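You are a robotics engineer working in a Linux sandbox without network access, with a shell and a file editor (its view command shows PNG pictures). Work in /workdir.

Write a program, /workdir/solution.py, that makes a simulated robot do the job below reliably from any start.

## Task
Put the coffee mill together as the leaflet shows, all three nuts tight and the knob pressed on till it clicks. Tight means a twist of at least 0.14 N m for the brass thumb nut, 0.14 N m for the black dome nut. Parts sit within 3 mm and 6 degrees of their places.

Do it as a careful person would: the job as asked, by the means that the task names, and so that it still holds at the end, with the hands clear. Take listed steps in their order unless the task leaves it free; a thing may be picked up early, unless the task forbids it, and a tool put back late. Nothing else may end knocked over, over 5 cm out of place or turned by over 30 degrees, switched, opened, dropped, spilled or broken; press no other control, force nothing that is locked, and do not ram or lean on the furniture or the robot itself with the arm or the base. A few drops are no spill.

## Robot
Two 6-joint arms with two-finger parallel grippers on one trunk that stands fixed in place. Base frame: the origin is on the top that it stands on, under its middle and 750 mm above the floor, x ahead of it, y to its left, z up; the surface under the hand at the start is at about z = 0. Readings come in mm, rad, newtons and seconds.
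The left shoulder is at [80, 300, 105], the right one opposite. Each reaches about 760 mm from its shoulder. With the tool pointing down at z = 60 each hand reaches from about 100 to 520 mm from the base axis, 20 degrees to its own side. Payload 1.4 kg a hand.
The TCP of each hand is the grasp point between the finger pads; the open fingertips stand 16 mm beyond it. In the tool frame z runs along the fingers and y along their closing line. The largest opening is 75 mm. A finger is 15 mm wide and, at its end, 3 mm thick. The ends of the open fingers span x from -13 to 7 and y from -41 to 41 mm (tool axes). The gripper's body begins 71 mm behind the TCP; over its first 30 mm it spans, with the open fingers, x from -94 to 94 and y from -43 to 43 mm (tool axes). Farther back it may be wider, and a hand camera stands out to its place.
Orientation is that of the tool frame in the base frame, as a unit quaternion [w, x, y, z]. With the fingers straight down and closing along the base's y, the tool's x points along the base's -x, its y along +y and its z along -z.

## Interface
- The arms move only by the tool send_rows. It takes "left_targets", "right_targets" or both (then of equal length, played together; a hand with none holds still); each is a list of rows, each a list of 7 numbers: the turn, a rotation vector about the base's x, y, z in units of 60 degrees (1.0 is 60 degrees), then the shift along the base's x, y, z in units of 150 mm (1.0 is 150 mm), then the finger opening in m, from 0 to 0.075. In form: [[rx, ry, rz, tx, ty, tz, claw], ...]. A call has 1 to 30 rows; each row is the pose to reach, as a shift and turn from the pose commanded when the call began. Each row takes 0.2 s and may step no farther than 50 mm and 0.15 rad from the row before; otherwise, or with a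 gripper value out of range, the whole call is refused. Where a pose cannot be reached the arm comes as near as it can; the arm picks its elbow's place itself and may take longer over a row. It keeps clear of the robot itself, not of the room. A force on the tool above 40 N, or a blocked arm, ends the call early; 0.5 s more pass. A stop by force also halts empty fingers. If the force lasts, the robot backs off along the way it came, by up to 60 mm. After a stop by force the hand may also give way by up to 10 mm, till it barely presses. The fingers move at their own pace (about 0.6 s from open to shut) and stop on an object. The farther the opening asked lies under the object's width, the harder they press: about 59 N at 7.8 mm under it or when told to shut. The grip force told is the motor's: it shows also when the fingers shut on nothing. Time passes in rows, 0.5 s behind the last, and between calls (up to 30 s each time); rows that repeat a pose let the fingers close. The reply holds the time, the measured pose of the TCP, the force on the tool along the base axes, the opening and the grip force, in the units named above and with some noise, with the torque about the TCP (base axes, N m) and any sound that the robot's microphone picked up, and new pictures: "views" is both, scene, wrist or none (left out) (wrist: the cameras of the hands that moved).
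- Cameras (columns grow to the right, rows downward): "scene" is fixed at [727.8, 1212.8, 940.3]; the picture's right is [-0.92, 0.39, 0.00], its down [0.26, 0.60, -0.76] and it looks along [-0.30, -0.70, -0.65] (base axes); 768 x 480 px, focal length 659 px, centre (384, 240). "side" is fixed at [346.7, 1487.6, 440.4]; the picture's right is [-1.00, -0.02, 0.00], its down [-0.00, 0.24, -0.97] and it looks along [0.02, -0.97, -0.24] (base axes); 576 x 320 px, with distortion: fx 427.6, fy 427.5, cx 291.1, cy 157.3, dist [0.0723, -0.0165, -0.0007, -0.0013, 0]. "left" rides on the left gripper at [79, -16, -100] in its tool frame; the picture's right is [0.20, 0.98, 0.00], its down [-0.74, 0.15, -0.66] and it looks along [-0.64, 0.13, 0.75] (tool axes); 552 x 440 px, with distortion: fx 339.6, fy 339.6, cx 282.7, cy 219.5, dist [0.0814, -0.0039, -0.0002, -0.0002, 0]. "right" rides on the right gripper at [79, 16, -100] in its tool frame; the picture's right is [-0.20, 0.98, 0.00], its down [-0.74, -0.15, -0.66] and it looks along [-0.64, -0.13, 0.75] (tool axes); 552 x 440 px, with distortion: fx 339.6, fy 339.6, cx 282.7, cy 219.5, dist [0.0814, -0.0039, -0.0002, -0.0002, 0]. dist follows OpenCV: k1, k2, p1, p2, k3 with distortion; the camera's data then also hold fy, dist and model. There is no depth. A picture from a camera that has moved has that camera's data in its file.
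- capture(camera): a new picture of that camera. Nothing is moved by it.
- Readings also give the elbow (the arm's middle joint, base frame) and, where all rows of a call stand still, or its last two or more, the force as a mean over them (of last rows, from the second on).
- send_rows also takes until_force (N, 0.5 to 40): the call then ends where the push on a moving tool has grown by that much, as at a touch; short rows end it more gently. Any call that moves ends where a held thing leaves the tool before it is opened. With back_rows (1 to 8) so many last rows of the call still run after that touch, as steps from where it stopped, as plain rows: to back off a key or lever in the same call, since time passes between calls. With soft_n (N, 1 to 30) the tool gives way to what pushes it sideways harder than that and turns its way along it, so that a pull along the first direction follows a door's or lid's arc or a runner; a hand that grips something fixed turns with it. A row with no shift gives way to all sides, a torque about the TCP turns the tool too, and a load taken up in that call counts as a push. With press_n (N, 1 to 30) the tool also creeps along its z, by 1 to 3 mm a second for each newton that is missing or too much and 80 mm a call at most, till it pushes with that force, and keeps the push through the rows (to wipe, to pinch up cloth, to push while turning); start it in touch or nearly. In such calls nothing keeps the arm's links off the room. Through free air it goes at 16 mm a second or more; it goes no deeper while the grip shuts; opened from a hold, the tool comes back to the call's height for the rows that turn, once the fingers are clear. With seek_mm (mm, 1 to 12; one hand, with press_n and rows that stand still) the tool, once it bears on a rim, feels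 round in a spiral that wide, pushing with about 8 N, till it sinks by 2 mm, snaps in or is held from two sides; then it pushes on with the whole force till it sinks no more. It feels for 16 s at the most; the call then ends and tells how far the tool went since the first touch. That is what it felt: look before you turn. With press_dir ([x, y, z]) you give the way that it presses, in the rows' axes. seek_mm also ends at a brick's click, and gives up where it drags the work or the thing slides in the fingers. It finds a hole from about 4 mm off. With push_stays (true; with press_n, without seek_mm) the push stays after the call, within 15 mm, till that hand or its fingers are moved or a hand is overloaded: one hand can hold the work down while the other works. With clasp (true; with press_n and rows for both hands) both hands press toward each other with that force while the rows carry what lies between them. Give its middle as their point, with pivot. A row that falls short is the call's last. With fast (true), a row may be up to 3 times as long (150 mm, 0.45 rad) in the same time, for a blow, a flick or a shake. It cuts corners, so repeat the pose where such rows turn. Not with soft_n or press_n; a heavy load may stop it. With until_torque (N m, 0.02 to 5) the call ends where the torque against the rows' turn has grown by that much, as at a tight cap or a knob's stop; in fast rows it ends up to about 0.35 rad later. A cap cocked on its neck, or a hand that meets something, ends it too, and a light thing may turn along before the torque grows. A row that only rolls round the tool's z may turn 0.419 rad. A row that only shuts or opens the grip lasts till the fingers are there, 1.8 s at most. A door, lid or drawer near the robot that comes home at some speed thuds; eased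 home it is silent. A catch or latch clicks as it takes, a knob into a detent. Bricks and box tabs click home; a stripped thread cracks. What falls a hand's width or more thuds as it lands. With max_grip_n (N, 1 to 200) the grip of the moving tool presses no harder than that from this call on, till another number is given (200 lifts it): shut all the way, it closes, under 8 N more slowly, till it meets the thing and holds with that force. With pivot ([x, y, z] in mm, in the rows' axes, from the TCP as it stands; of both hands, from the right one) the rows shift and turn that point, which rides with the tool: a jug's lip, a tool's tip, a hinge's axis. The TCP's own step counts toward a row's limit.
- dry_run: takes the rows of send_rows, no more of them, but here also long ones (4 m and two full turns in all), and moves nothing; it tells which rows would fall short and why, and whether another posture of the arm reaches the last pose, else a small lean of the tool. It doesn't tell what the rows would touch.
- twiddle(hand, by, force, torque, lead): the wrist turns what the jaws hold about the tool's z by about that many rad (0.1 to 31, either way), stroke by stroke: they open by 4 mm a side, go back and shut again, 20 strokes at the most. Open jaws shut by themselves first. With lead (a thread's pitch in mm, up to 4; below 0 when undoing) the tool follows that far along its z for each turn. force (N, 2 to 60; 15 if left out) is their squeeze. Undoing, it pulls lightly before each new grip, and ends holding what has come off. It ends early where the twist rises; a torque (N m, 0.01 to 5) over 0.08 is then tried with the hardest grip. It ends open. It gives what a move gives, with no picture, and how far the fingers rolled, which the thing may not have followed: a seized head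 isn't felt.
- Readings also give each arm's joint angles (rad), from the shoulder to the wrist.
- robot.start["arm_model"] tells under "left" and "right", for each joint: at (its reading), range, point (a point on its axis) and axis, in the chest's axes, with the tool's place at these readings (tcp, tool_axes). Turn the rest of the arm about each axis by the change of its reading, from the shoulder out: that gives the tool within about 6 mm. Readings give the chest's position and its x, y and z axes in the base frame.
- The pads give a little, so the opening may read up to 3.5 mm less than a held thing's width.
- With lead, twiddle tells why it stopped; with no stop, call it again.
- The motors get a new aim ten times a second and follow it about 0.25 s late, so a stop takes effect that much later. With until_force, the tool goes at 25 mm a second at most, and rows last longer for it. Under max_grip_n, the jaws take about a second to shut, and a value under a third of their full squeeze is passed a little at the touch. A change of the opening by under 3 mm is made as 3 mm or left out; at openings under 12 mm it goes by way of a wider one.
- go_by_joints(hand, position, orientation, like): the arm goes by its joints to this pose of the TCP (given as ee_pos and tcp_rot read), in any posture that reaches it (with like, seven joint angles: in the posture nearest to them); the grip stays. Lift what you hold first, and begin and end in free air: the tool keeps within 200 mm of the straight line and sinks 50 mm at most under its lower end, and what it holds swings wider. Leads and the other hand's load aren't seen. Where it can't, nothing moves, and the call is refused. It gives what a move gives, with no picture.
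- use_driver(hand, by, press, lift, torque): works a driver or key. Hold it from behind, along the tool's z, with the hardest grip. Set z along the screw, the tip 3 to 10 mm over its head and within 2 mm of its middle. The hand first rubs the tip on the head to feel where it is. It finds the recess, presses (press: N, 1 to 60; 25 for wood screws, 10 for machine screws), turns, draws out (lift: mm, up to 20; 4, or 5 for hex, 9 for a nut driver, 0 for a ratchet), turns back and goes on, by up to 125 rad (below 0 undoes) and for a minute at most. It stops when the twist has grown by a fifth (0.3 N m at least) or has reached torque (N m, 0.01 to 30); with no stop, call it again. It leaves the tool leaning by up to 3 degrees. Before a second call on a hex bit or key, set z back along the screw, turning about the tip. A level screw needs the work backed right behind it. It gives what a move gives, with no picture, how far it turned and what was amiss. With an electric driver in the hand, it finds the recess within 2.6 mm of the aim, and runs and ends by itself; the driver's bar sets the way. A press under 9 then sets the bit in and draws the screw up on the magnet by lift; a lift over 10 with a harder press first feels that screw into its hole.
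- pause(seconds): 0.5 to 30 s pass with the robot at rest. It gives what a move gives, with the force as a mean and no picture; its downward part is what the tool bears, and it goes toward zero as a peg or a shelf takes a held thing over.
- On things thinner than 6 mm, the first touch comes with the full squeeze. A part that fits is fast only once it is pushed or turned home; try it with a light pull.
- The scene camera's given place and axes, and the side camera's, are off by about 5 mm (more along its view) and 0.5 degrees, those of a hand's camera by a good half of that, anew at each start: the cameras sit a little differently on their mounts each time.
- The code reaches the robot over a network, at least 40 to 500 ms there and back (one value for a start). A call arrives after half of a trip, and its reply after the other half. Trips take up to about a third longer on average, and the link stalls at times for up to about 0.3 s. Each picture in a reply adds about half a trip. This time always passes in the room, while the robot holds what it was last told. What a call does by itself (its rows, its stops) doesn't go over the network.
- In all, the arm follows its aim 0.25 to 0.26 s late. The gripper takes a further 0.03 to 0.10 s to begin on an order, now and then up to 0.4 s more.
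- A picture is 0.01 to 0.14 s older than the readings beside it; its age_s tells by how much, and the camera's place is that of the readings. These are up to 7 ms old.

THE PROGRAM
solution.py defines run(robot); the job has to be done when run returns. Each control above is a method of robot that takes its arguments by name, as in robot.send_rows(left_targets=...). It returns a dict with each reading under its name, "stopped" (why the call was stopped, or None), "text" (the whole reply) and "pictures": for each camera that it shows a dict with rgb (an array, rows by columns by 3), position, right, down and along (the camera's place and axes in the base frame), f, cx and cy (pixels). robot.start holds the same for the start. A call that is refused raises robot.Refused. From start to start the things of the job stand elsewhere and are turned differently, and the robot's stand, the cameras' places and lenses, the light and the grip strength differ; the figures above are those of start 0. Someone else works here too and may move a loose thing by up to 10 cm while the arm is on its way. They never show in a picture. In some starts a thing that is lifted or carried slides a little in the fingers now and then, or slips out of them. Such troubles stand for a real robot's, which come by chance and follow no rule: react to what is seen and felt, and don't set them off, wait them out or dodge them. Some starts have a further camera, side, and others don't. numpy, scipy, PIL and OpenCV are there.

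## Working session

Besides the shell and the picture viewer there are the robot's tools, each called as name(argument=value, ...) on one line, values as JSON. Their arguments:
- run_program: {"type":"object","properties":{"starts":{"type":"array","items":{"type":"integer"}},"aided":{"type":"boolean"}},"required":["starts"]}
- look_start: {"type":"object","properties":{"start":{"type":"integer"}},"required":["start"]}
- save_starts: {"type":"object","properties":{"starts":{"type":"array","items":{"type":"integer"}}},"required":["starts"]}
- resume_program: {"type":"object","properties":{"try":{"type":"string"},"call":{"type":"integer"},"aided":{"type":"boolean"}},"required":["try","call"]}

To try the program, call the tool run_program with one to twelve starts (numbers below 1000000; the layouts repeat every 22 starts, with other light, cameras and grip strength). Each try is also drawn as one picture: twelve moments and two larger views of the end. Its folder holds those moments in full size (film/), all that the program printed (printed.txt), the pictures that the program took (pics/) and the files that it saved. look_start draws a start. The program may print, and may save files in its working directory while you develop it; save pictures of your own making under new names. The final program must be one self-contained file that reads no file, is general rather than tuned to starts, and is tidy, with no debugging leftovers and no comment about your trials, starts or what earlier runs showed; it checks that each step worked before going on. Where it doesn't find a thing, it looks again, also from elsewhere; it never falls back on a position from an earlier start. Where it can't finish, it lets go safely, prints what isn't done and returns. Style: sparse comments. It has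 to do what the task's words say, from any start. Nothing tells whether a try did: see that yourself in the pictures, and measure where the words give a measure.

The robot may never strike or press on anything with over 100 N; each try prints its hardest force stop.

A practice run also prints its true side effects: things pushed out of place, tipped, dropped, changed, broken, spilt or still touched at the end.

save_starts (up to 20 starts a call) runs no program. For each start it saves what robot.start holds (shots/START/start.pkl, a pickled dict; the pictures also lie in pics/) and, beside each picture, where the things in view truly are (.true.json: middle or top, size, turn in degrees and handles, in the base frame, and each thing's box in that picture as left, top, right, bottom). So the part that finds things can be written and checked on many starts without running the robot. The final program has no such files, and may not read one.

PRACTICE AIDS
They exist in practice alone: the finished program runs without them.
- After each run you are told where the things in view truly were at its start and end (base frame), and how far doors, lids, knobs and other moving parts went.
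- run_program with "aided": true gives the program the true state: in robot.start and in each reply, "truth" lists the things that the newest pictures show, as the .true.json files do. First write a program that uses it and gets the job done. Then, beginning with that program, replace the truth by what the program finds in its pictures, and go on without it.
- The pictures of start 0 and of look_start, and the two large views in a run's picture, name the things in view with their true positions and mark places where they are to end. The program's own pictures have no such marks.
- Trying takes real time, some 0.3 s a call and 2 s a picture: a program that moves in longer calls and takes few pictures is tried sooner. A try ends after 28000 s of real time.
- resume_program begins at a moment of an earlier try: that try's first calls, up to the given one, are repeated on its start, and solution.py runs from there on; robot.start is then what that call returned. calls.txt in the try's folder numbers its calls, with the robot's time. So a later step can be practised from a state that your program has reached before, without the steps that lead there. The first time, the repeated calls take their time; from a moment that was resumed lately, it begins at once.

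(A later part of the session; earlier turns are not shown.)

```bash
cd /workdir; cat src/25_parts.py src/40_belief.py src/50_arm.py
```

```text
# ---------------------------------------------------------------- the kit, each part upright with its foot at z = 0

STUD = 51.3
STUD_TOP = 93.0
PLATE = 76.0
POCKET = 62.0
FRONT = -65.0
SILL = 9.5
EAR = 4.5
CRANK = 85.0
SPINDLE_TOP = 105.0
FORWARD = pose(R=rx(PI / 2))
DIAGONAL = flat(0, 0, PI / 4)
BOARD = pose((0, -95, 0), rx(60 * DEG))


def kit():
    studs = [flat(s * STUD, s * STUD) for s in (1, -1)]
    body = [prism(rounded(65.1, 65.1, 8.1), POCKET, PLATE), box(-65, 65, FRONT, 65, SILL, 54.2),
            prism(rounded(68.1, 68.1, 4.7, 2), 54.2, POCKET), box(-69.9, 69.9, FRONT, 69.9, 0, SILL),
            box(-46.2, 46.2, FRONT, 46, SILL, 54.2, True), prism(circle(21.9, 16), POCKET, PLATE, True),
            box(-27.6, 27.6, -4.85, 4.85, POCKET, PLATE, True), rod(4.5, 54.2, POCKET, True),
            box(7.5, 16.8, -9.1, 9.1, 54.2, POCKET, True), box(-16.8, -7.5, -9.1, 9.1, 54.2, POCKET, True)]
    body += [rod(2.7, PLATE, STUD_TOP, frame=at) for at in studs]
    drawer = [box(-44.45, 44.45, 0, 107.35, 0, 35.6), box(-39.6, 39.6, 0, 102.45, 4.2, 35.6, True),
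              box(-51.75, 51.75, -7.9, 0, 0, 41.5),
              lathe([(4, 7.9), (4, 19.1), (8.8, 21.1), (8.8, 26.3), (5.5, 28.6)], frame=pose((0, 0, 21.3)) @ FORWARD)]
    ring = [rod(20.85, 0, 21.7, n=40), box(-26.5, 26.5, -4.1, 4.1, 0, 11.5), lathe([(13.4, 0), (16.3, 21.7)], True)]
    spindle = [rod(4, -8, 0), lathe([(12.1, 0), (12.4, 5.9), (6.5, 20.4)]), rod(4.92, 20.4, 84),
               box(-3.35, 3.35, -3.35, 3.35, 84, 92.4), rod(2.75, 92.4, SPINDLE_TOP)]
    block = [prism(rounded(35, 35, 6, 3), 0, 14)]
    ear = [(30, -14.2), *circle(12.1, 12, 72.55, 0, -PI / 2)[:7], (30, 14.2)]
    hopper = [rod(33.7, 0, EAR, n=20), prism(np.vstack([ear, np.negative(ear)]), 0, EAR, frame=DIAGONAL),
              lathe([(27, EAR), (27, 12.2), (40.1, 35.9), (40.1, 45.8)]), rod(22, 0, 10.3, True),
              lathe([(17.1, 10.3), (37, 35.9), (37, 45.8)], True), box(-37.8, 37.8, -2.1, 2.1, 37.7, 45.8),
              rod(9.4, 36.5, 45.8), rod(5.7, 36.5, 45.8, True)]
    hopper += [rod(3.9, 0, EAR, True, at) for at in studs]
    nut = [rod(6.8, 0, 5), rod(10.6, 5, 14.7), rod(3.7, 0, 14.7, True)]
    lid = [lathe([(41.1, 0), (41.1, 2.7), (14.95, 5.4), (14.95, 13.6)]), rod(5.2, 0, 13.6, True)]
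    wheel = [rod(19.45, 0, 9.6, n=40), rod(5.6, 0, 9.6, True)]
    crank = [rod(11.75, 0, 7.4, n=14), rod(8.9, 0, 7.4, frame=flat(CRANK, 0), n=14), box(0, CRANK, -7, 7, 0, 7.4),
             rod(2.95, 7.4, 23.2, frame=flat(CRANK, 0)), box(-4, 4, -4, 4, 0, 7.4, True)]
    dome = [lathe([(10.75, 0), (10.75, 12.3), (9, 16.4), (5.1, 19.2), (0.5, 20)])]
    knob = [lathe([(9.9, 0), (9.9, 18.4), (14.4, 26.7), (13.9, 31.5), (12.6, 34.4), (6.9, 38.4), (0.5, 40)]),
            rod(3.5, 0, 16, True)]
    wedge = prism([(-95, 0), (56.5, 262.5), (96.5, 0)], -212, 212, frame=pose(R=np.eye(3)[[2, 0, 1]]))
    easel = Solid([wedge], 6, 6, rough=8)
    easel.keep_edges(np.minimum(easel.N1[:, 1], easel.N2[:, 1]) < -0.5)
    sweep = Solid([rod(CRANK + 9, -13, 24), rod(CRANK - 6, 7.5, 30, True)], 20, 2)
    return {"body": Solid(body, 2, 1.5, crisp=0.8), "drawer": Solid(drawer, 2, 1.5, crisp=0.85), "sweep": sweep,
            "ring": Solid(ring, turns=2, tilts=(0, 90, 180), roll=90),
            "spindle": Solid(spindle, 1, 0.8, turns=4, crisp=0.8, tilts=(95.3,)),
            "block": Solid(block, 2, 1.5, turns=4),
            "hopper": Solid(hopper, 1.6, 1.2, turns=2, crisp=0.9, tilts=(0, 79), roll=45),
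            "nut": Solid(nut, 1, 0.8, turns=0, crisp=0.8, tilts=(0, 52.8, 90, 180)), "lid": Solid(lid, turns=0),
            "wheel": Solid(wheel, turns=0, crisp=0.7), "crank": Solid(crank, crisp=0.9), "easel": easel,
            "dome": Solid(dome, 1, 0.8, turns=0, tilts=(0, 90)), "knob": Solid(knob, turns=0, tilts=(80.4, 0))}


# ---------------------------------------------------------------- the gripper, in tool axes

TIP = 15.0
PAD = vec(-1.5, 0, 11)
OPEN = 75.0
FINGER = [(-75, 5.6, 3.95, 23, -64), (-63.5, 5.7, 3.05, 22.9, -48.7), (-30.8, 5.8, 0.95, 7.25, -11.2),
          (-5.4, 5.9, -0.5, 2.6, 14.7)]
SLIDE = (-94, 6, -48, 48, -95, -62)


def finger(side, width=0.0):
    sections = [(x0, x1, *sorted((side * y0, side * y1)), z) for x0, x1, y0, y1, z in FINGER]
    return loft(sections, frame=pose((0, side * width / 2, 0)))


def finger_skin():
    x0, x1, y0, y1, z = np.array(FINGER).T
    points = []
    for level in (14.7, 12, 8, 4, 0, -5, -11, -18, -26, -35, -45, -55):
        a, b, c, d = (np.interp(level, z, v) for v in (x0, x1, y0, y1))
        points += [(x, y, level) for x in np.linspace(a, b, 4 if level > 5 else 6) for y in (c, d)]
    return np.array(points)


# ---------------------------------------------------------------- what is believed, and how surely

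NODES = 35


def surprise(cov, miss, info, pull):
    """How unlikely a measurement is that misses a pose of this covariance by a twist."""
    g = pull + info @ miss
    return float(g @ np.linalg.pinv(info + info @ cov @ info, 1e-12, True) @ g)


class Uncertain:
    """A pose together with how it depends on the errors of all nodes."""

    def __init__(self, T, J=None):
        self.T, self.J = T, np.zeros((6, 6 * NODES)) if J is None else J

    def __matmul__(self, other):
        if isinstance(other, Uncertain):
            return Uncertain(self.T @ other.T, adjoint(inv(other.T)) @ self.J + other.J)
        return Uncertain(self.T @ other, adjoint(inv(other)) @ self.J)

    def inverse(self):
        return Uncertain(inv(self.T), -adjoint(self.T) @ self.J)


class Node:
    def __init__(self, index):
        self.at, self.T, self.total = slice(6 * index, 6 * index + 6), np.eye(4), np.zeros(6)

    def value(self):
        U = Uncertain(self.T)
        U.J[:, self.at] = np.eye(6)
        return U


class Belief:
    """A Kalman filter over poses: the links of both arms, the cameras and all things."""

    def __init__(self):
        self.nodes, self.cov = [], np.zeros((6 * NODES, 6 * NODES))

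    def add(self, cov, T=None):
        node = Node(len(self.nodes))
        self.nodes.append(node)
        self.reset(node, node.T if T is None else T, cov)
        return node

    def reset(self, node, T, cov):
        self.assign(node, Uncertain(T))
        self.loosen(node, cov)

    def assign(self, node, U):
        rows = U.J @ self.cov
        node.T, self.cov[node.at], self.cov[:, node.at] = U.T, rows, rows.T
        self.cov[node.at, node.at] = rows @ U.J.T

    def loosen(self, node, cov):
        self.cov[node.at, node.at] += cov

    def fade(self, node, keep, cov):
        U = node.value()
        self.assign(node, Uncertain(step(np.eye(4), keep * twist(np.eye(4), node.T)), keep * U.J))
        self.loosen(node, (1 - keep ** 2) * cov)

    def spread(self, U):
        return U.J @ self.cov @ U.J.T

    def update(self, U, T, info, pull=0.0):
        """Take in that U was measured as T, with this information matrix."""
        across = self.cov @ U.J.T
        gain = across @ np.linalg.inv(np.eye(6) + info @ U.J @ across)
        change = gain @ (pull + info @ twist(U.T, T))
        self.cov -= gain @ info @ across.T
        self.cov = (self.cov + self.cov.T) / 2
        for node in self.nodes:
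            node.T, node.total = step(node.T, change[node.at]), node.total + change[node.at]

    def tell(self, U, T, mm, deg):
        self.update(U, T, np.diag(1 / np.diag(spread(mm, deg))))


# ---------------------------------------------------------------- the arms

DOWN = np.diag([-1.0, 1.0, -1.0])
UPPER, FORE, CROOK = 264.03, math.hypot(244.98, 60.03), math.atan2(60.03, 244.98)
FLANGE = pose((-44, 0, -166.3), DOWN)
STIFFNESS = vec(80, 80, 80, 10.5, 10.5, 10) * 1000
FRICTION = vec(2, 3, 4, 4, 4, 5) / 1000
LEVER = vec(350, 350, 350, 240, 170, 90)
WANDER = about((0, 0, -80), spread(0.9, 0.25))
FREE = np.inf
RAISED = vec(0, -0.42, 1.3, 1.4, 0, 0)


class Stuck(Exception):
    """A step could not be done."""


def links(q):
    a, b, c, d = rz(q[0]), ry(q[1]), ry(q[2] - PI / 2), ry(q[3] - PI / 2)
    return [pose(a[:, 0] * 20, a), pose(b[:, 2] * UPPER, b), pose(c @ (244.98, 0, 60.03), c), pose(d[:, 2] * -74, d),
            pose(R=rx(q[4])), pose(R=rz(q[5])) @ FLANGE]


def sag_terms(q):
    """Rows of: link, axis and how much of each unknown sag this posture brings about."""
    lean, fore = q[1] + q[2] + q[3] - PI, math.sin(q[1] + q[2] - CROOK)
    return [(0, 2, q[0]), (1, 1, math.sin(q[1])), (1, 1, fore), (2, 1, fore), (3, 1, math.sin(lean)),
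            (4, 0, math.cos(lean) * math.sin(q[4]))]


def hand_turn(heading, lean=0.0, bank=0.0):
    """Tool axes for fingers that point down, leant forward along the heading and banked across it."""
    return rz(heading) @ ry(-lean) @ rz(bank) @ DOWN


def quaternion_turn(q):
    return Rotation.from_quat(np.roll(q, -1)).as_matrix()


class Arm:
    """One arm. Joint values q are as read; poses are where the tool truly is believed to be."""

    def __init__(self, robot, name, belief):
        self.robot, self.name, self.belief = robot, name, belief
        self.side = 1 if name == "left" else -1
        start = robot.start
        model = start["arm_model"][name]
        self.base = pose(np.add(start["chest position"], [*model["point"][0][:2], 0]).round())
        self.lo, self.hi = np.sort([self.from_readings(v) for v in np.transpose(model["range"])], 0)
        self.lo[2] = CROOK + 0.12
        self.errors = [belief.add(spread(mm, deg)) for mm, deg in (
            ((7, 7, 3), (0.5, 0.8, 1.3)), ((4, 1, 2), (0.3, 1.3, 0.3)), (2, (0.3, 1.3, 0.3)),
            ((3, 1, 2), (0.3, 2.2, 0.3)), (1.5, (2.2, 0.3, 0.3)), (1, (0.3, 0.3, 2.2)), ((1.5, 1.5, 3), 0.3))]
        self.sag = belief.add(spread(vec(0.25, 0.6, 0.5) * DEG, (0.5, 0.6, 0.6)))
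        self.wander = belief.add(WANDER)
        self.read(start)
        self.aim, self.bias, self.visited, self.opening = self.q, np.zeros(6), self.q, OPEN
        self.held, self.held_width, self.load, self.heard = None, 0.0, 0.0, ""
        self.rest = RAISED + vec(1.1 if name == "left" else -0.5, 0, 0, 0, 0, 0)
        mount = inv(self.forward(self.q)) @ Picture(start["pictures"][name]).given
        self.mount = belief.add(spread((1.9, 1.9, 3.5), 0.35), mount)

    def from_readings(self, j):
        return vec(-self.side * j[0], j[1], j[3], j[4], self.side * (j[5] - PI / 2), self.side * j[6])

    def read(self, reply):
        q = self.from_readings(reply[self.name + "_joint angles"])
        J = self.jacobian(q)[:3]
        miss = np.subtract(reply[self.name + "_ee_pos"], self.forward(q)[:3, 3])
        self.q = q + J.T @ np.linalg.solve(J @ J.T + 1e4 * np.eye(3), miss)
        self.width, self.squeeze = reply[self.name + "_width"], reply[self.name + "_grip_force"]
        self.force = np.array(reply.get(self.name + "_mean force", reply[self.name + "_force"]))
        self.torque = np.array(reply[self.name + "_torque"])

    def frames(self, q, corrected=False):
        T, out = self.base, []
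        bend = np.zeros((7, 3))
        if corrected:
            for (link, axis, share), size in zip(sag_terms(q), self.sag.total):
                bend[link, axis] += share * size
        for k, link in enumerate(links(q) + [np.eye(4)]):
            if corrected:
                T = T @ self.errors[k].T @ pose(R=rot(bend[k])) if k < 5 else T @ self.errors[k].T
            out.append(T)
            T = T @ link
        return out

    def forward(self, q):
        return self.frames(q)[-1]

    def jacobian(self, q, point=None):
        frames = np.array(self.frames(q))
        axes = frames[range(6), :3, (2, 1, 1, 1, 0, 2)]
        point = frames[-1, :3, 3] if point is None else point
        return np.vstack([np.cross(axes, point - frames[:6, :3, 3]).T, axes.T])

    def backward(self, T):
        """Joint values of the flawless arm for a pose, or for an array of poses."""
        M = T[..., :3, :3] * (-1, 1, -1)
        x, y, z = np.moveaxis(T[..., :3, 3] + M @ (44, 0, 166.3) - self.base[:3, 3], -1, 0)
        swing = np.arctan2(y, x)
        c, s = np.cos(swing)[..., None], np.sin(swing)[..., None]
        ahead, across = c * M[..., 0, :] + s * M[..., 1, :], c * M[..., 1, :] - s * M[..., 0, :]
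        lean = np.arctan2(ahead[..., 2], M[..., 2, 2])
        x, z = np.hypot(x, y) - 20 + 74 * np.sin(lean), z + 74 * np.cos(lean)
        far = np.clip(np.hypot(x, z), 60, UPPER + FORE - 1e-3)
        shoulder = np.arctan2(x, z) - np.arccos((UPPER ** 2 + far ** 2 - FORE ** 2) / (2 * UPPER * far))
        elbow = PI + CROOK - np.arccos((UPPER ** 2 + FORE ** 2 - far ** 2) / (2 * UPPER * FORE))
        return np.stack([swing, shoulder, elbow, lean + PI - shoulder - elbow,
                         -np.arcsin(np.clip(across[..., 2], -1, 1)), np.arctan2(across[..., 0], across[..., 1])], -1)

    def leeway(self, q):
        """How far the joints are from their limits, and the wrist from passing over the base."""
        fore = q[..., 1] + q[..., 2]
        out = UPPER * np.sin(q[..., 1]) + FORE * np.sin(fore - CROOK) + 74 * np.sin(fore + q[..., 3])
        return np.minimum(np.minimum(q - self.lo, self.hi - q).min(-1), (out - 20) / 250)

    def strain(self, q):
        """How awkward a posture is; infinite near the joints' limits."""
        leeway = self.leeway(q)
        cost = 0.15 * q[..., 5] ** 2 + 0.6 * q[..., 4] ** 2 + 0.04 / np.maximum(leeway, 0.01)
        return np.where(leeway > 0.04, cost, np.inf)

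    def place(self, q):
        return self.frames(q, True)[-1] @ self.wander.T

    def solve(self, T, margin=0.02):
        """The joint values that bring the tool to T, or None."""
        guess = T
        for n in range(3):
            q = self.backward(guess)
            if self.leeway(q) < margin - (0.2, 0.02, 0)[n]:
                return None
            if n < 2:
                guess = T @ inv(self.place(q)) @ self.forward(q)
        return q

    def nearest(self, T, within=6.0):
        """The joint values that bring the tool to T, or else within so many mm of it; or None."""
        q, limits = self.solve(T, 0.005), (self.lo + 0.006, self.hi - 0.006)
        if q is not None:
            return q
        best = least_squares(lambda v: twist(self.place(v), T) * (1, 1, 1, 80, 80, 80),
                             np.clip(self.backward(T), *limits), bounds=limits, max_nfev=15)
        return best.x if norm(best.fun) < within else None

    def tool(self):
        moved = norm((self.q - self.visited) * LEVER)
        self.belief.fade(self.wander, math.exp(-moved / 700), WANDER)
        self.visited = self.q
        frames = self.frames(self.q, True)
        U, back = Uncertain(frames[-1]), inv(frames[-1])
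        for node, T in zip(self.errors, frames):
            U.J[:, node.at] = adjoint(back @ T)
        for k, (link, axis, share) in enumerate(sag_terms(self.q)):
            U.J[:, self.sag.at.start + k] = share * U.J[:, self.errors[link].at.start + 3 + axis]
        return U @ self.wander.value()

    def camera(self):
        return self.tool() @ self.mount.value()

    @property
    def T(self):
        return self.place(self.q)

    def rows(self, aims, openings=None):
        rows, origin = [], self.forward(self.aim)
        for q, opening in zip(aims, openings or [self.opening] * len(aims)):
            T = self.forward(q)
            turn, shift = rotvec(T[:3, :3] @ origin[:3, :3].T) / (60 * DEG), (T[:3, 3] - origin[:3, 3]) / 150
            rows.append([*map(float, turn), *map(float, shift), opening / 1000])
        return {self.name + "_targets": rows}

    def allowed(self, path, opening):
        """Whether the robot's own check lets the arm through these joint values, coming from above."""
        top = RAISED + path[0] * (1, 0, 0, 0, 0, 1)
        lead_in = [*np.linspace(self.aim, top, 6)[1:], *np.linspace(top, path[0], 5)[1:-1]]
        aims = lead_in + [q + self.lead(q) for a, b in zip(path[:1] + path, path) for q in ((a + b) / 2, b)]
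        text = self.robot.dry_run(**self.rows(aims, [min(opening + 8, OPEN)] * len(aims)))["text"]
        short = re.search(r"short: row ([\d, ]+)", text)
        return not short or int(short[1].split(",")[-1]) <= len(lead_in)

    def send(self, aims, openings=None, **options):
        """Play joint aims as rows. False if the call ended early."""
        aims = [np.clip(q, self.lo + 0.004, self.hi - 0.004) for q in aims]
        reply = self.robot.send_rows(**self.rows(aims, openings), **options)
        self.read(reply)
        self.aim, self.opening = aims[-1], openings[-1] if openings else self.opening
        self.heard += reply["text"]
        whole = not reply["stopped"] and "out of reach" not in reply["text"]
        if not whole:
            self.anchor(self.q + self.lead(self.q))
        if self.held and not self.holds:
            raise Stuck(f"the {self.held.name} slipped out of the fingers")
        return whole

    @property
    def holds(self):
        return bool(self.held) and abs(self.width - self.held_width) < min(5, 0.6 * self.held_width)

    def anchor(self, q):
        """Go to joint values by an absolute command, so that the aim is known exactly."""
        q = np.clip(q, self.lo + 0.01, self.hi - 0.01)
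        T = self.forward(q)
        like = [-self.side * q[0], q[1], 0, q[2], q[3], self.side * q[4] + PI / 2, self.side * q[5]]
        turn = np.roll(Rotation.from_matrix(T[:3, :3]).as_quat(), 1)
        try:
            self.read(self.robot.go_by_joints(hand=self.name, position=T[:3, 3].tolist(), orientation=turn.tolist(),
                                              like=[float(v) for v in like]))
            self.aim = q
        except self.robot.Refused:
            self.aim = self.q

    def play(self, aims, pace=40.0, **options):
        """Go through joint aims, at most `pace` mm a row."""
        rows, q = [], self.aim
        for goal in aims:
            n = max(1, math.ceil(norm((goal - q) * LEVER) / (1.5 * pace)))
            while True:
                way = [q + (goal - q) * k / n for k in range(n + 1)]
                poses = [self.forward(v) for v in way]
                steps = np.array([twist(a, b) for a, b in zip(poses, poses[1:])])
                worst = max(np.linalg.norm(steps[:, :3], axis=1).max() / pace,
                            np.linalg.norm(steps[:, 3:], axis=1).max() / min(0.14, 0.04 + pace / 100))
                if worst <= 1:
                    break
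                n = max(n + 1, math.ceil(n * worst))
            rows, q = rows + way[1:], goal
        rows.append(rows[-1])
        return all(self.send(rows[k:k + 30], **options) for k in range(0, len(rows), 30))

    def lead(self, q):
        """How far the aim must lead the joints to bear the load."""
        return self.bias + (self.jacobian(q)[2] * self.load / STIFFNESS if self.load else 0)

    def follow(self, path, pace=40.0, **options):
        """Go through joint values, aiming past each by what friction and load hold back."""
        aims = [b + self.lead(b) + FRICTION * np.tanh((b - a) / 0.002) for a, b in zip([self.q] + path, path)]
        return self.play(aims, pace, **options)

    def straight(self, start, goal, gap, within):
        """Joint values along the straight way between two poses, or None."""
        w = rotvec(goal[:3, :3] @ start[:3, :3].T)
        d = goal[:3, 3] - start[:3, 3]
        n = max(1, math.ceil(max(norm(d), 150 * norm(w)) / gap))
        path = []
        for k in range(1, n + 1):
            path.append(self.nearest(pose(start[:3, 3] + d * k / n, rot(w * k / n) @ start[:3, :3]), within))
            if path[-1] is None:
                return None
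        return path

    def line(self, goal, pace=12.0, within=6.0):
        path = self.straight(self.T, goal, max(pace, 6.0) * 0.95, within)
        if path is None:
            raise Stuck(f"the {self.name} hand cannot reach")
        return self.follow(path, pace)

    def miss(self, goal, point):
        return apply(goal, point) - apply(self.T, point)

    def settle(self, goal, within=0.5, point=(0, 0, 10), tries=3, counts=(1, 1, 1)):
        """Nudge the aim till a point of the tool is where the goal has it, along the axes that count."""
        for _ in range(tries):
            q = self.nearest(goal, 3)
            if q is None or norm(self.miss(goal, point) * counts) < within and norm(twist(self.T, goal)[3:]) < 0.02:
                return
            error = np.clip(q - self.q, -0.03, 0.03)
            lead = np.clip(self.aim - self.q, -0.05, 0.05)
            wanted = self.bias + 0.7 * FRICTION * np.tanh(error / 0.001)
            lead = np.where((wanted - lead) * error > 0, wanted, lead)
            if not self.play([self.q + lead + 0.8 * error]):
                return
            self.bias = np.clip(self.bias + 0.15 * (self.aim - self.q - self.bias), -0.03, 0.03)

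    def yielded(self, q, force, point):
        """How far the aim must lead the joints to press with this force at a point of the tool."""
        return force @ self.jacobian(q, apply(self.forward(q), point))[:3] / STIFFNESS

    def jaws(self, opening, force=200):
        self.send([self.aim] * 4, [float(min(max(opening, 0.0), OPEN))] * 4, max_grip_n=force)
```

```bash
cd /workdir; cat src/60_world.py
```

```text
# ---------------------------------------------------------------- the table and what is on it

SEEN = 0.56
ON_TABLE = spread((3, 3, 0.1), (0.1, 0.1, 3))
SKIN = finger_skin()
MAST = 52.0
MAST_LINE = vec(0, 0, 70), vec(-162, 0, 540)
GAZES = [rx(0.29) @ ry(aside) for aside in (0, 0.22, -0.22, 0.42, -0.42)]
MIDWAY = vec(0, -0.18, 1.5, 1.33, 0, 0)


class Thing:
    """A part, or the easel. Its pose counts from its parent: an arm, another thing or the table (None)."""

    def __init__(self, belief, name, solid):
        self.belief, self.name, self.kind, self.solid = belief, name, name.split()[0], solid
        self.node, self.parent, self.known, self.done = belief.add(ON_TABLE), None, False, False
        self.slack, self.hint, self.fast = ON_TABLE, None, False
        self.height = solid.hi[2] + 14 * (name == "spindle")
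        self.skin = solid.P[np.unique(np.round(solid.P / 6), axis=0, return_index=True)[1]]

    def tool(self):
        return self.node.value() if self.parent is None else self.parent.tool() @ self.node.value()

    @property
    def T(self):
        return self.node.T if self.parent is None else self.parent.T @ self.node.T

    @property
    def middle(self):
        return apply(self.T, self.solid.middle)

    @property
    def top(self):
        return apply(self.T, self.solid.hull)[:, 2].max()

    def hang(self, parent, slack):
        U = self.tool()
        self.belief.assign(self.node, U if parent is None else parent.tool().inverse() @ U)
        self.parent, self.slack = parent, slack

    def put(self, T, cov, parent=None, slack=ON_TABLE):
        self.belief.reset(self.node, T, cov)
        self.parent, self.slack, self.known = parent, slack, True

    def lay(self, T, mm):
        """Note that it lies on the table about as T has it."""
        T = self.solid.resting(*apply(T, self.solid.middle)[:2], self.solid.level(T))
        self.put(T, self.solid.sliding(T, mm, 4), None, self.solid.sliding(T, 3, 4))
        self.done = False

    def lose(self, near):
        self.hang(None, ON_TABLE)
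        self.known, self.hint = False, near

    @property
    def root(self):
        return self.parent.root if isinstance(self.parent, Thing) else self

    def on(self, other):
        return self is other or isinstance(self.parent, Thing) and self.parent.on(other)


def balls(arm, q, width):
    """Middles and radii of balls that cover an arm; the hand's come first, and their number."""
    frames = arm.frames(q, True)
    y, half = -17.0 * arm.side, max(32.0, width / 2 + 8)
    hand = [(a, b, -79, 19) for a in (-78, -55, -32, -10) for b in np.linspace(-half, half, 5)]
    hand += [(87, y, -107, 21), (50, y, -112, 10), (15, y, -118, 10), (-44, 0, -118, 32), (-44, 0, -160, 32)]
    fingers = [np.c_[(SKIN + (0, width / 2, 0)) * (1, s, 1), np.zeros(len(SKIN))] for s in (1, -1)]
    hand = np.vstack(fingers + [hand])
    shoulder, elbow, wrist = (frames[k][:3, 3] for k in (1, 2, 3))
    P = np.vstack([apply(frames[6] @ arm.wander.T, hand[:, :3]), apply(frames[4], [(45, 0, 0), (70, 0, 0), (0, 0, 38)]),
                   np.linspace(wrist, elbow, 6), np.linspace(elbow, shoulder, 6)[1:4]])
    return P, np.r_[hand[:, 3], 33, 33, 33, 38, [42] * 8], len(hand) + 2


def outer_balls(arm, q, width):
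    P, r, _ = balls(arm, q, width)
    some = (r > 0) | (np.arange(len(r)) % 5 == 0)
    return np.vstack([np.c_[P[some], np.maximum(r[some], 5)], [*arm.base[:3, 3], 60]])


def self_room(arm, q, P, r):
    """The least gap between some balls and the arm's own foot, column and upper arm."""
    post, (shoulder, elbow) = arm.base[:3, 3], (T[:3, 3] for T in arm.frames(q)[1:3])
    foot = np.linalg.norm(np.maximum(np.abs(P - post * (1, 1, 0)) - (0, 77, 43), 0), axis=1)
    column, upper_arm = segment_distance(P, post * (1, 1, 0), post), segment_distance(P, shoulder, elbow)
    return (np.min([foot - 31, column - 55, upper_arm - 42], 0) - r).min()


def apart(a, b):
    return (cdist(a[:, :3], b[:, :3]) - a[:, 3:] - b[:, 3]).min()


def blocked(P, eye, shape):
    """Which of the points P are hidden from the eye by one of some balls."""
    return np.array([np.any(segment_distance(shape[:, :3], p, eye) < shape[:, 3]) for p in P])


def segment_distance(P, a, b):
    t = np.clip((P - a) @ (b - a) / ((b - a) @ (b - a)), 0, 1)
    return np.linalg.norm(P - a - t[:, None] * (b - a), axis=1)


def explore(arm, ends, free, rng):
    """Grow random trees of postures from both ends till they meet. Gives the way after the first end, or None."""
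    trees = [[(q, [q])] for q in ends]

    def grow(tree, goal, most):
        q, way = min(tree, key=lambda node: norm((node[0] - goal) * LEVER))
        new = q + (goal - q) * min(1.0, most / (norm((goal - q) * LEVER) + 1e-6))
        if arm.leeway(new) > min(0.02, arm.leeway(q)) and free(q, new):
            tree.append((new, way + [new]))
            return True
        return False

    for n in range(900):
        tree, other = trees[n % 2], trees[1 - n % 2]
        goal = RAISED + (ends[0] + (ends[1] - ends[0]) * rng.random()) * (1, 0, 0, 0, 0, 1)
        goal = (goal if n % 6 < 4 else ends[n % 2]) + rng.normal(size=6) * 130 / LEVER
        if grow(tree, goal, rng.uniform(30, 130)) and grow(other, tree[-1][0], np.inf):
            way = trees[0][-1][1] + trees[1][-1][1][-2::-1]
            for k in range(len(way) - 2, 0, -1):
                if norm((way[k + 1] - way[k - 1]) * LEVER) < 260 and free(way[k - 1], way[k + 1]):
                    del way[k]
            return way[1:]
    return None


class World:
    def __init__(self, robot):
        self.robot, self.belief, self.solids = robot, Belief(), kit()
        self.left, self.right = self.arms = [Arm(robot, name, self.belief) for name in ("left", "right")]
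        names = ["easel", "body", "drawer", "hopper", "lid", "block", "spindle", "crank", "ring", "wheel", "knob",
                 "dome", "nut 1", "nut 2"]
        self.things = {name: Thing(self.belief, name, self.solids[name.split()[0]]) for name in names}
        self.scene = self.belief.add(spread((4, 4, 8), 0.5), Picture(robot.start["pictures"]["scene"]).given)
        self.fingers = [Solid([finger(s)], 2) for s in (1, -1)]
        self.slide = Solid([box(*SLIDE)], 8, 4)
        self.jaws = Solid([finger(1, OPEN), finger(-1, OPEN)], 1)
        self.jaws.keep_edges(self.jaws.P[:, 2] > np.where(self.jaws.P[:, 0] > 0, -48, -40))
        self.rng, self.table = np.random.default_rng(1), None

    def __getitem__(self, name):
        return self.things[name]

    def other(self, arm):
        return self.right if arm is self.left else self.left

    # ------------------------------------------------------------ room to move

    def obstacles(self, arm=None, skip=()):
        """Solids and their poses; a fitted crank that has swung out of sight may be anywhere on its circle."""
        things = [t for t in self.things.values() if t not in skip and (arm is None or t.parent is not arm)]
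        return [(t.solid, t.T) if t.known else (self.solids["sweep"], t.T) for t in things
                if t.known or t.done and t.name == "crank"]

    def floor(self):
        """The height up to which things may stand that haven't been found."""
        lost = [t for t in self.things.values() if not t.known and t.name != "easel"]
        riders = [t.top for t in self.things.values() if t.known and any(t.on(other) for other in lost)]
        return max([t.height for t in lost] + riders, default=0.0)

    def rooms(self, arm, path, width, load=None, obstacles=None, floor=None, alone=False):
        """For each posture, the least gap between the arm, with a load (thing, pose in the tool), and all else."""
        points, own, post = [], [], arm.base[:3, 3]
        for q in path:
            P, r, hand = balls(arm, q, width)
            if load:
                extra = apply(arm.place(q) @ load[1], load[0].skin)
                P, r, hand = np.vstack([extra, P]), np.r_[np.zeros(len(extra)), r], hand + len(extra)
            own.append(self_room(arm, q, P[:hand], r[:hand]))
            points.append(P)
        P, r = np.vstack(points), np.tile(r, len(path))
        gap = np.minimum(np.hypot(P[:, 0], P[:, 1]), segment_distance(P, *MAST_LINE)) - MAST
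        floor, upper_arm = self.floor() if floor is None else floor, np.hypot(*(P - post).T[:2]) < 110
        gap = np.minimum(gap, P[:, 2] - np.where(upper_arm, min(floor, 120), floor))
        if self.table is not None:
            gap = np.minimum(gap, self.unknown(arm, P))
        other = self.other(arm)
        Q = outer_balls(other, other.rest if alone else other.q, other.width)
        near = np.all((P > Q[:, :3].min(0) - 150) & (P < Q[:, :3].max(0) + 150), 1)
        if near.any():
            gap[near] = np.minimum(gap[near], (cdist(P[near], Q[:, :3]) - Q[:, 3]).min(1) - 10)
        for solid, T in self.obstacles(arm) if obstacles is None else obstacles:
            near = np.linalg.norm(P - apply(T, solid.middle), axis=1) - r < solid.radius + 40
            if near.any():
                gap[near] = np.minimum(gap[near], solid.distance(apply(inv(T), P[near])))
        return np.minimum((gap - r).reshape(len(path), -1).min(1), own)

    def unknown(self, arm, P):
        """How far points stay from where others' things may stand, beside ours, or a wall, behind the easel."""
        beyond, (x, y, _) = self.beyond_table(P), apply(inv(self["easel"].T), P).T
        wall = np.max([125 - y - 0.2 * np.abs(x), 45 - beyond, 262 - np.hypot(*(P - arm.base[:3, 3]).T[:2])], 0)
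        return np.minimum(wall, np.maximum(170 - beyond, P[:, 2] - 135))

    def mark_table(self):
        """Take as the free table only what lies between the things that have been seen on it."""
        P = [apply(t.T, t.solid.hull)[:, :2] for t in self.things.values() if t.known]
        P += [circle(40, 8, *self.left.base[:2, 3]), circle(40)]
        self.table = ConvexHull(np.vstack(P + ([] if self.table is None else [self.table.points[self.table.vertices]])))

    def beyond_table(self, P):
        return (P[..., :2] @ self.table.equations[:, :2].T + self.table.equations[:, 2]).max(-1)

    def room(self, *arguments, **options):
        return self.rooms(*arguments, **options).min()

    def carried(self, arm):
        return arm.held and (arm.held, arm.held.node.T)

    def route(self, arm, goal, roam=False):
        """Joint values to pass on the way to a goal; where the way is long, above all that is loose."""
        width, load, obstacles = max(arm.width, arm.opening), self.carried(arm), self.obstacles(arm)
        tops = [t.top for t in self.things.values() if t.known and not (t.done or t is arm.held or t.name == "easel")]
        height = np.clip(max(tops, default=0) + 16, 60, 135) if load else 135
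        ends = np.array([arm.q, goal])
        have = self.rooms(arm, ends, width, load, obstacles) - 1.5

        def free(a, b):
            path = np.linspace(a, b, 2 + int(norm((b - a) * LEVER) / 18))
            need = np.minimum((have + slope * cdist(path * LEVER, ends * LEVER)).min(1), most)
            return np.all(self.rooms(arm, path, width, load, obstacles) > need)

        def raised(q):
            low, high = (v + q * (1, 0, 0, 0, 0, 1) for v in (MIDWAY, RAISED))
            return [q + (low - q) * t for t in (0, 0.1, 0.2, 0.3, 0.45, 0.7)] + list(np.linspace(low, high, 4))

        def aloft(q):
            T = arm.place(q)
            P = apply(T, [(0, 0, TIP), (87, 0, -107)])
            lowest = apply(T @ load[1], load[0].skin)[:, 2].min() if load else np.inf
            return min(P[0, 2], P[1, 2] - 21, lowest) > height

        for slope, most in ((0.08, 20), (0.03, 12), (0, 5)):
            if norm((goal - arm.q) * LEVER) < 160 and free(arm.q, goal):
                return [goal]
            options = [[v for v in raised(q) if not roam and aloft(v) and free(q, v)] for q in ends]
            for (_, a), (_, b) in sorted(itertools.product(*map(enumerate, options)), key=lambda p: p[0][0] + p[1][0]):
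                if free(a, b):
                    return [a, b, goal]
            way = explore(arm, ends, free, self.rng)
            if way:
                return way
        raise Stuck(f"no free way for the {arm.name} arm")

    def travel(self, arm, goal, alone=True):
        """Take the arm to joint values; the other arm first makes way unless both are at work."""
        if goal is None:
            raise Stuck(f"the {arm.name} hand cannot reach")
        if alone:
            self.park(self.other(arm))
        for attempt in range(4):
            way = self.route(arm, goal, attempt > 1)
            whole = arm.follow([b for a, b in zip([arm.q] + way, way[:-1]) if norm(b - a) > 0.01] + [goal])
            if whole or norm((goal - arm.q) * LEVER) < 25:
                return
        raise Stuck(f"the {arm.name} arm is held up")

    def park(self, arm):
        if norm((arm.q - arm.rest) * LEVER) > 30:
            self.travel(arm, arm.rest, False)

    def open(self, arm, opening):
        """Set the empty fingers, once they are clear of everything."""
        for attempt in range(3):
            if min(self.room(arm, [arm.q], width) for width in np.linspace(arm.width, opening, 4)) > 5:
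                break
            if attempt < 2:
                self.rise(arm, 25)
            else:
                self.park(arm)
        arm.jaws(opening)

    def rise(self, arm, height):
        """Lift the hand straight up, or as nearly so as the arm allows."""
        ways = (UP, unit(UP - arm.T[:3, 2]), -arm.T[:3, 2])
        for within, way, share in itertools.product((2, 12), ways, (1, 0.7)):
            path = arm.straight(arm.T, shifted(arm.T, way * height * share), 9, within)
            if path:
                arm.follow(path, 10)
                return

    def attach(self, arm, thing, point):
        """Note that the fingers have shut on a point of a thing, which centres and squares it."""
        T = inv(arm.T) @ thing.T
        at_point = inv(T) @ pose(apply(T, point))
        A = adjoint(at_point)
        thing.hang(arm, A @ spread((1.2, 0.5, 1.2), (1, 2.5, 1.2)) @ A.T)
        arm.held, arm.held_width = thing, arm.width
        self.belief.loosen(thing.node, A @ spread((0.4, 2, 0.3), (1.5, 0.5, 2)) @ A.T)
        U, axis = thing.node.value() @ at_point, T[:3, 2]
        square = pose(U.T[:3, 3] * (1, 0, 1), rot(np.cross(axis, unit(axis * (1, 0, 1)))))
        self.belief.tell(U, square, (FREE, 0.3, FREE), (1.0 if abs(axis[1]) < 0.2 else FREE, FREE, FREE))

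    def spin(self, yaw):
        """Note that the spindle has been turned so that the crank points about this way."""
        node = self["spindle"].node
        node.T = node.T @ flat(0, 0, yaw - yaw_of(self["crank"].T))
        self.belief.loosen(node, spread(0.0, (0, 0, 10)))

    # ------------------------------------------------------------ looking

    def hand(self, arm):
        fingers = [(f, arm.T @ pose((0, s * arm.width / 2, 0))) for f, s in zip(self.fingers, (1, -1))]
        return fingers + [(self.slide, arm.T)]

    def hands(self, camera, arm=None):
        """The grippers' parts as (solid, pose in the camera's axes, margin)."""
        return [(solid, inv(camera) @ T, 0.6 if a is arm else 1.5 if a.held else 12)
                for a in self.arms for solid, T in self.hand(a)]

    def trunk(self):
        """Balls for the columns that may hide something from a hand's camera."""
        return np.array([(*a.base[:2, 3], z, 52) for a in self.arms for z in (0, 50, 105)] + [(0, 0, 20, MAST)])

    def screens(self, camera, arm=None, skip=None):
        """All that may hide a thing."""
        return self.hands(camera, arm) + [(t.solid, inv(camera) @ t.T, -0.3 if t.parent or skip and skip.parent else 1.0)
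                                          for t in self.things.values() if t.known and t is not skip]

    def measure(self, pic, camera, thing, arm=None, slack=None, need=SEEN):
        """Refine a thing's pose, and the camera's, on one picture. Gives the fit, or None."""
        slack = thing.slack if slack is None else slack
        U = camera().inverse() @ thing.tool()
        fit = locate(pic, thing.solid, U.T, self.belief.spread(U) + slack, self.screens(camera().T, arm, thing),
                     self.rng)
        if fit is None or fit.score < need * thing.solid.crisp:
            return None
        info, pull = fit.blunted()
        fit.moved = surprise(self.belief.spread(U), twist(U.T, fit.T), info, pull) > 18
        if fit.moved:
            self.belief.loosen(thing.node, slack)
        self.belief.update(U, fit.T, info, pull)
        return fit

    def snap(self, arm):
        return Picture(self.robot.capture(camera=arm.name)["pictures"][arm.name])

    def sight(self, pic, arm, thing):
        """Measure a thing; where it isn't as expected, allow for a greater shift."""
        fit = self.measure(pic, arm.camera, thing, arm)
        for times in (16, 64) if thing is arm.held and thing.solid.radius > 35 else (16,):
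            fit = fit or self.measure(pic, arm.camera, thing, arm, times * thing.slack, SEEN + 0.08)
        return fit

    def look(self, arm, *things, keen=()):
        """Take a picture and refine what the hand holds, then the given things, large ones first."""
        pic, things = self.snap(arm), sorted({*things, *keen} - {arm.held}, key=lambda t: (-t.solid.radius, t.name))
        fits = {arm.held: self.sight(pic, arm, arm.held)} if arm.held else {}
        for t in things:
            if t.known:
                fits[t] = self.sight(pic, arm, t) if t in keen else self.measure(pic, arm.camera, t, arm)
        return fits

    def near(self, point):
        return [t for t in self.things.values() if t.known and t.name != "easel" and not (t.done and t.name == "ring")
                and norm((t.middle - point) * (1, 1, 0.5)) < 130 + t.solid.radius]

    def watch(self, arm, part=None, keenly=False, eye=None):
        """Look at what a hand holds and at all that is joined to a part. Gives whether each of the two showed."""
        root = part and part.root
        joined = [t for t in self.things.values() if t.on(root) and not (t.name == "ring" and self["hopper"].done)]
        fits = self.look(eye or arm, *joined, keen=[part] * keenly + [arm.held] * bool(eye))
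        proofs = joined if part is root or part.name == "spindle" else [part]
        return bool(fits.get(arm.held)), any(map(fits.get, proofs))

    def watch_across(self, arm, part, point):
        """The same with the other hand's camera as well, from the side. Gives whether the part showed."""
        eye, held = self.other(arm), arm.held
        own, toward = unit(point - arm.camera().T[:3, 3]), bearing(point - eye.base[:3, 3])
        skip = [t for t in self.things.values() if t is held or t.solid.distance(apply(inv(t.T), [point]))[0] < 8]
        wishes = [unit(rz(toward + turn) @ (1, 0, -0.5)) for turn in (0, 0.9, -0.9, 1.8, -1.8)]
        views = (self.vantage(eye, point, wish, 140 + held.solid.radius, skip, own) for wish in wishes)
        try:
            self.travel(eye, next((q for q in views if q is not None), None), False)
        except Stuck:
            self.park(eye)
            return False
        self.belief.loosen(held.node, about(held.solid.middle, spread(1.5, 1.5)))
        self.watch(arm, part)
        found = self.watch(arm, part, True, eye)[1]
        self.park(eye)
        return found

    def confirm(self, arm, part):
        sought = part.root if part.name == "spindle" else part
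        if not self.check(arm, sought):
            raise Stuck(f"the {sought.name} is not where it was")

    def check(self, arm, thing):
        """Whether a thing is about where it was thought to be; if not, it counts as lost."""
        if self.look(arm, *self.near(thing.middle), keen=[thing]).get(thing):
            return True
        back, toward = arm.q, unit((thing.middle - arm.base[:3, 3]) * (1, 1, 0))
        riders = [t for t in self.things.values() if t.on(thing)]
        views = [self.vantage(arm, thing.middle, rz(side) @ toward - 1.2 * UP, 130 + thing.solid.radius, riders)
                 for side in (0.7, -0.7)]
        if thing.done and all(q is None for q in views):
            return True
        for q in views:
            if q is not None:
                self.travel(arm, q, False)
                if self.look(arm, *self.near(thing.middle), keen=[thing]).get(thing):
                    self.travel(arm, back, False)
                    return True
        if thing.parent is self["block"]:
            thing.parent.lose(thing.parent.middle)
        thing.lose(thing.middle)
        return False

    def vantage(self, arm, point, wish, far=190.0, skip=(), across=UP):
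        """A posture from which the hand camera sees a point: as nearly along `wish` as it can, not along `across`."""
        n, noise = 30000, self.rng.normal
        ways = unit(unit(wish) + noise(size=(n, 3)) * self.rng.uniform(0, 0.7, (n, 1)))
        sides, times = unit(np.cross(ways, noise(size=(n, 3)))), 1 + np.abs(noise(0, 0.8, n))
        C = np.tile(np.eye(4), (n, 1, 1))
        C[:, :3] = np.stack([sides, np.cross(ways, sides), ways, point - ways * far * times[:, None]], 2)
        gaze = np.arange(n) % len(GAZES)
        T = C @ np.array([inv(arm.mount.T @ pose(R=R)) for R in GAZES])[gaze]
        cost = np.arccos(np.minimum(ways @ unit(wish), 1)) + 0.5 * times + 0.4 * T[:, 2, 2] + 0.2 * ((gaze + 1) // 2)
        cost += 0.15 * arm.strain(arm.backward(T))
        obstacles, load, trunk = self.obstacles(arm), self.carried(arm), self.trunk()
        blinds = self.obstacles(arm, skip) + self.hand(self.other(arm))
        cramped = np.linalg.norm(np.stack([C, T])[..., :2, 3] - arm.base[:2, 3], axis=2).min(0) < 110
        cost[cramped | (ways[:, 2] > -0.35) | (ways @ across > 0.65) | (T[:, 2, 3] < self.floor() + 25)] = np.inf
        order = np.argsort(cost)[:min(4000, np.isfinite(cost).sum())]
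        for solid, at in blinds:
            order = order[~solid.hides(apply(inv(at), C[order, :3, 3]), apply(inv(at), point))]
        for k in order[:250]:
            at = load and inv(T[k] @ load[1])
            if load and load[0].solid.hides(apply(at, [point]), apply(at, C[k, :3, 3]))[0]:
                continue
            q = None if blocked([point], C[k, :3, 3], trunk)[0] else arm.solve(T[k], 0.05)
            if q is not None and self.room(arm, [q], max(arm.width, arm.opening), load, obstacles) > 14:
                return q
        return None

    def wake(self, arm):
        """Correct the hand camera's place by the outline of the open fingers, and lift the hand."""
        U, pic = arm.mount.value().inverse(), Picture(self.robot.start["pictures"][arm.name])
        fit = locate(pic, self.jaws, U.T, self.belief.spread(U) + spread(0.3, 0.1), (), self.rng)
        if fit and fit.score > 0.6:
            self.belief.update(U, fit.T, *fit.blunted())
        arm.anchor(arm.q)
        arm.follow([arm.q + (0, -0.15, -0.09, 0, 0, 0), RAISED + arm.q * (1, 0, 0, 0, 0, 0)])
```

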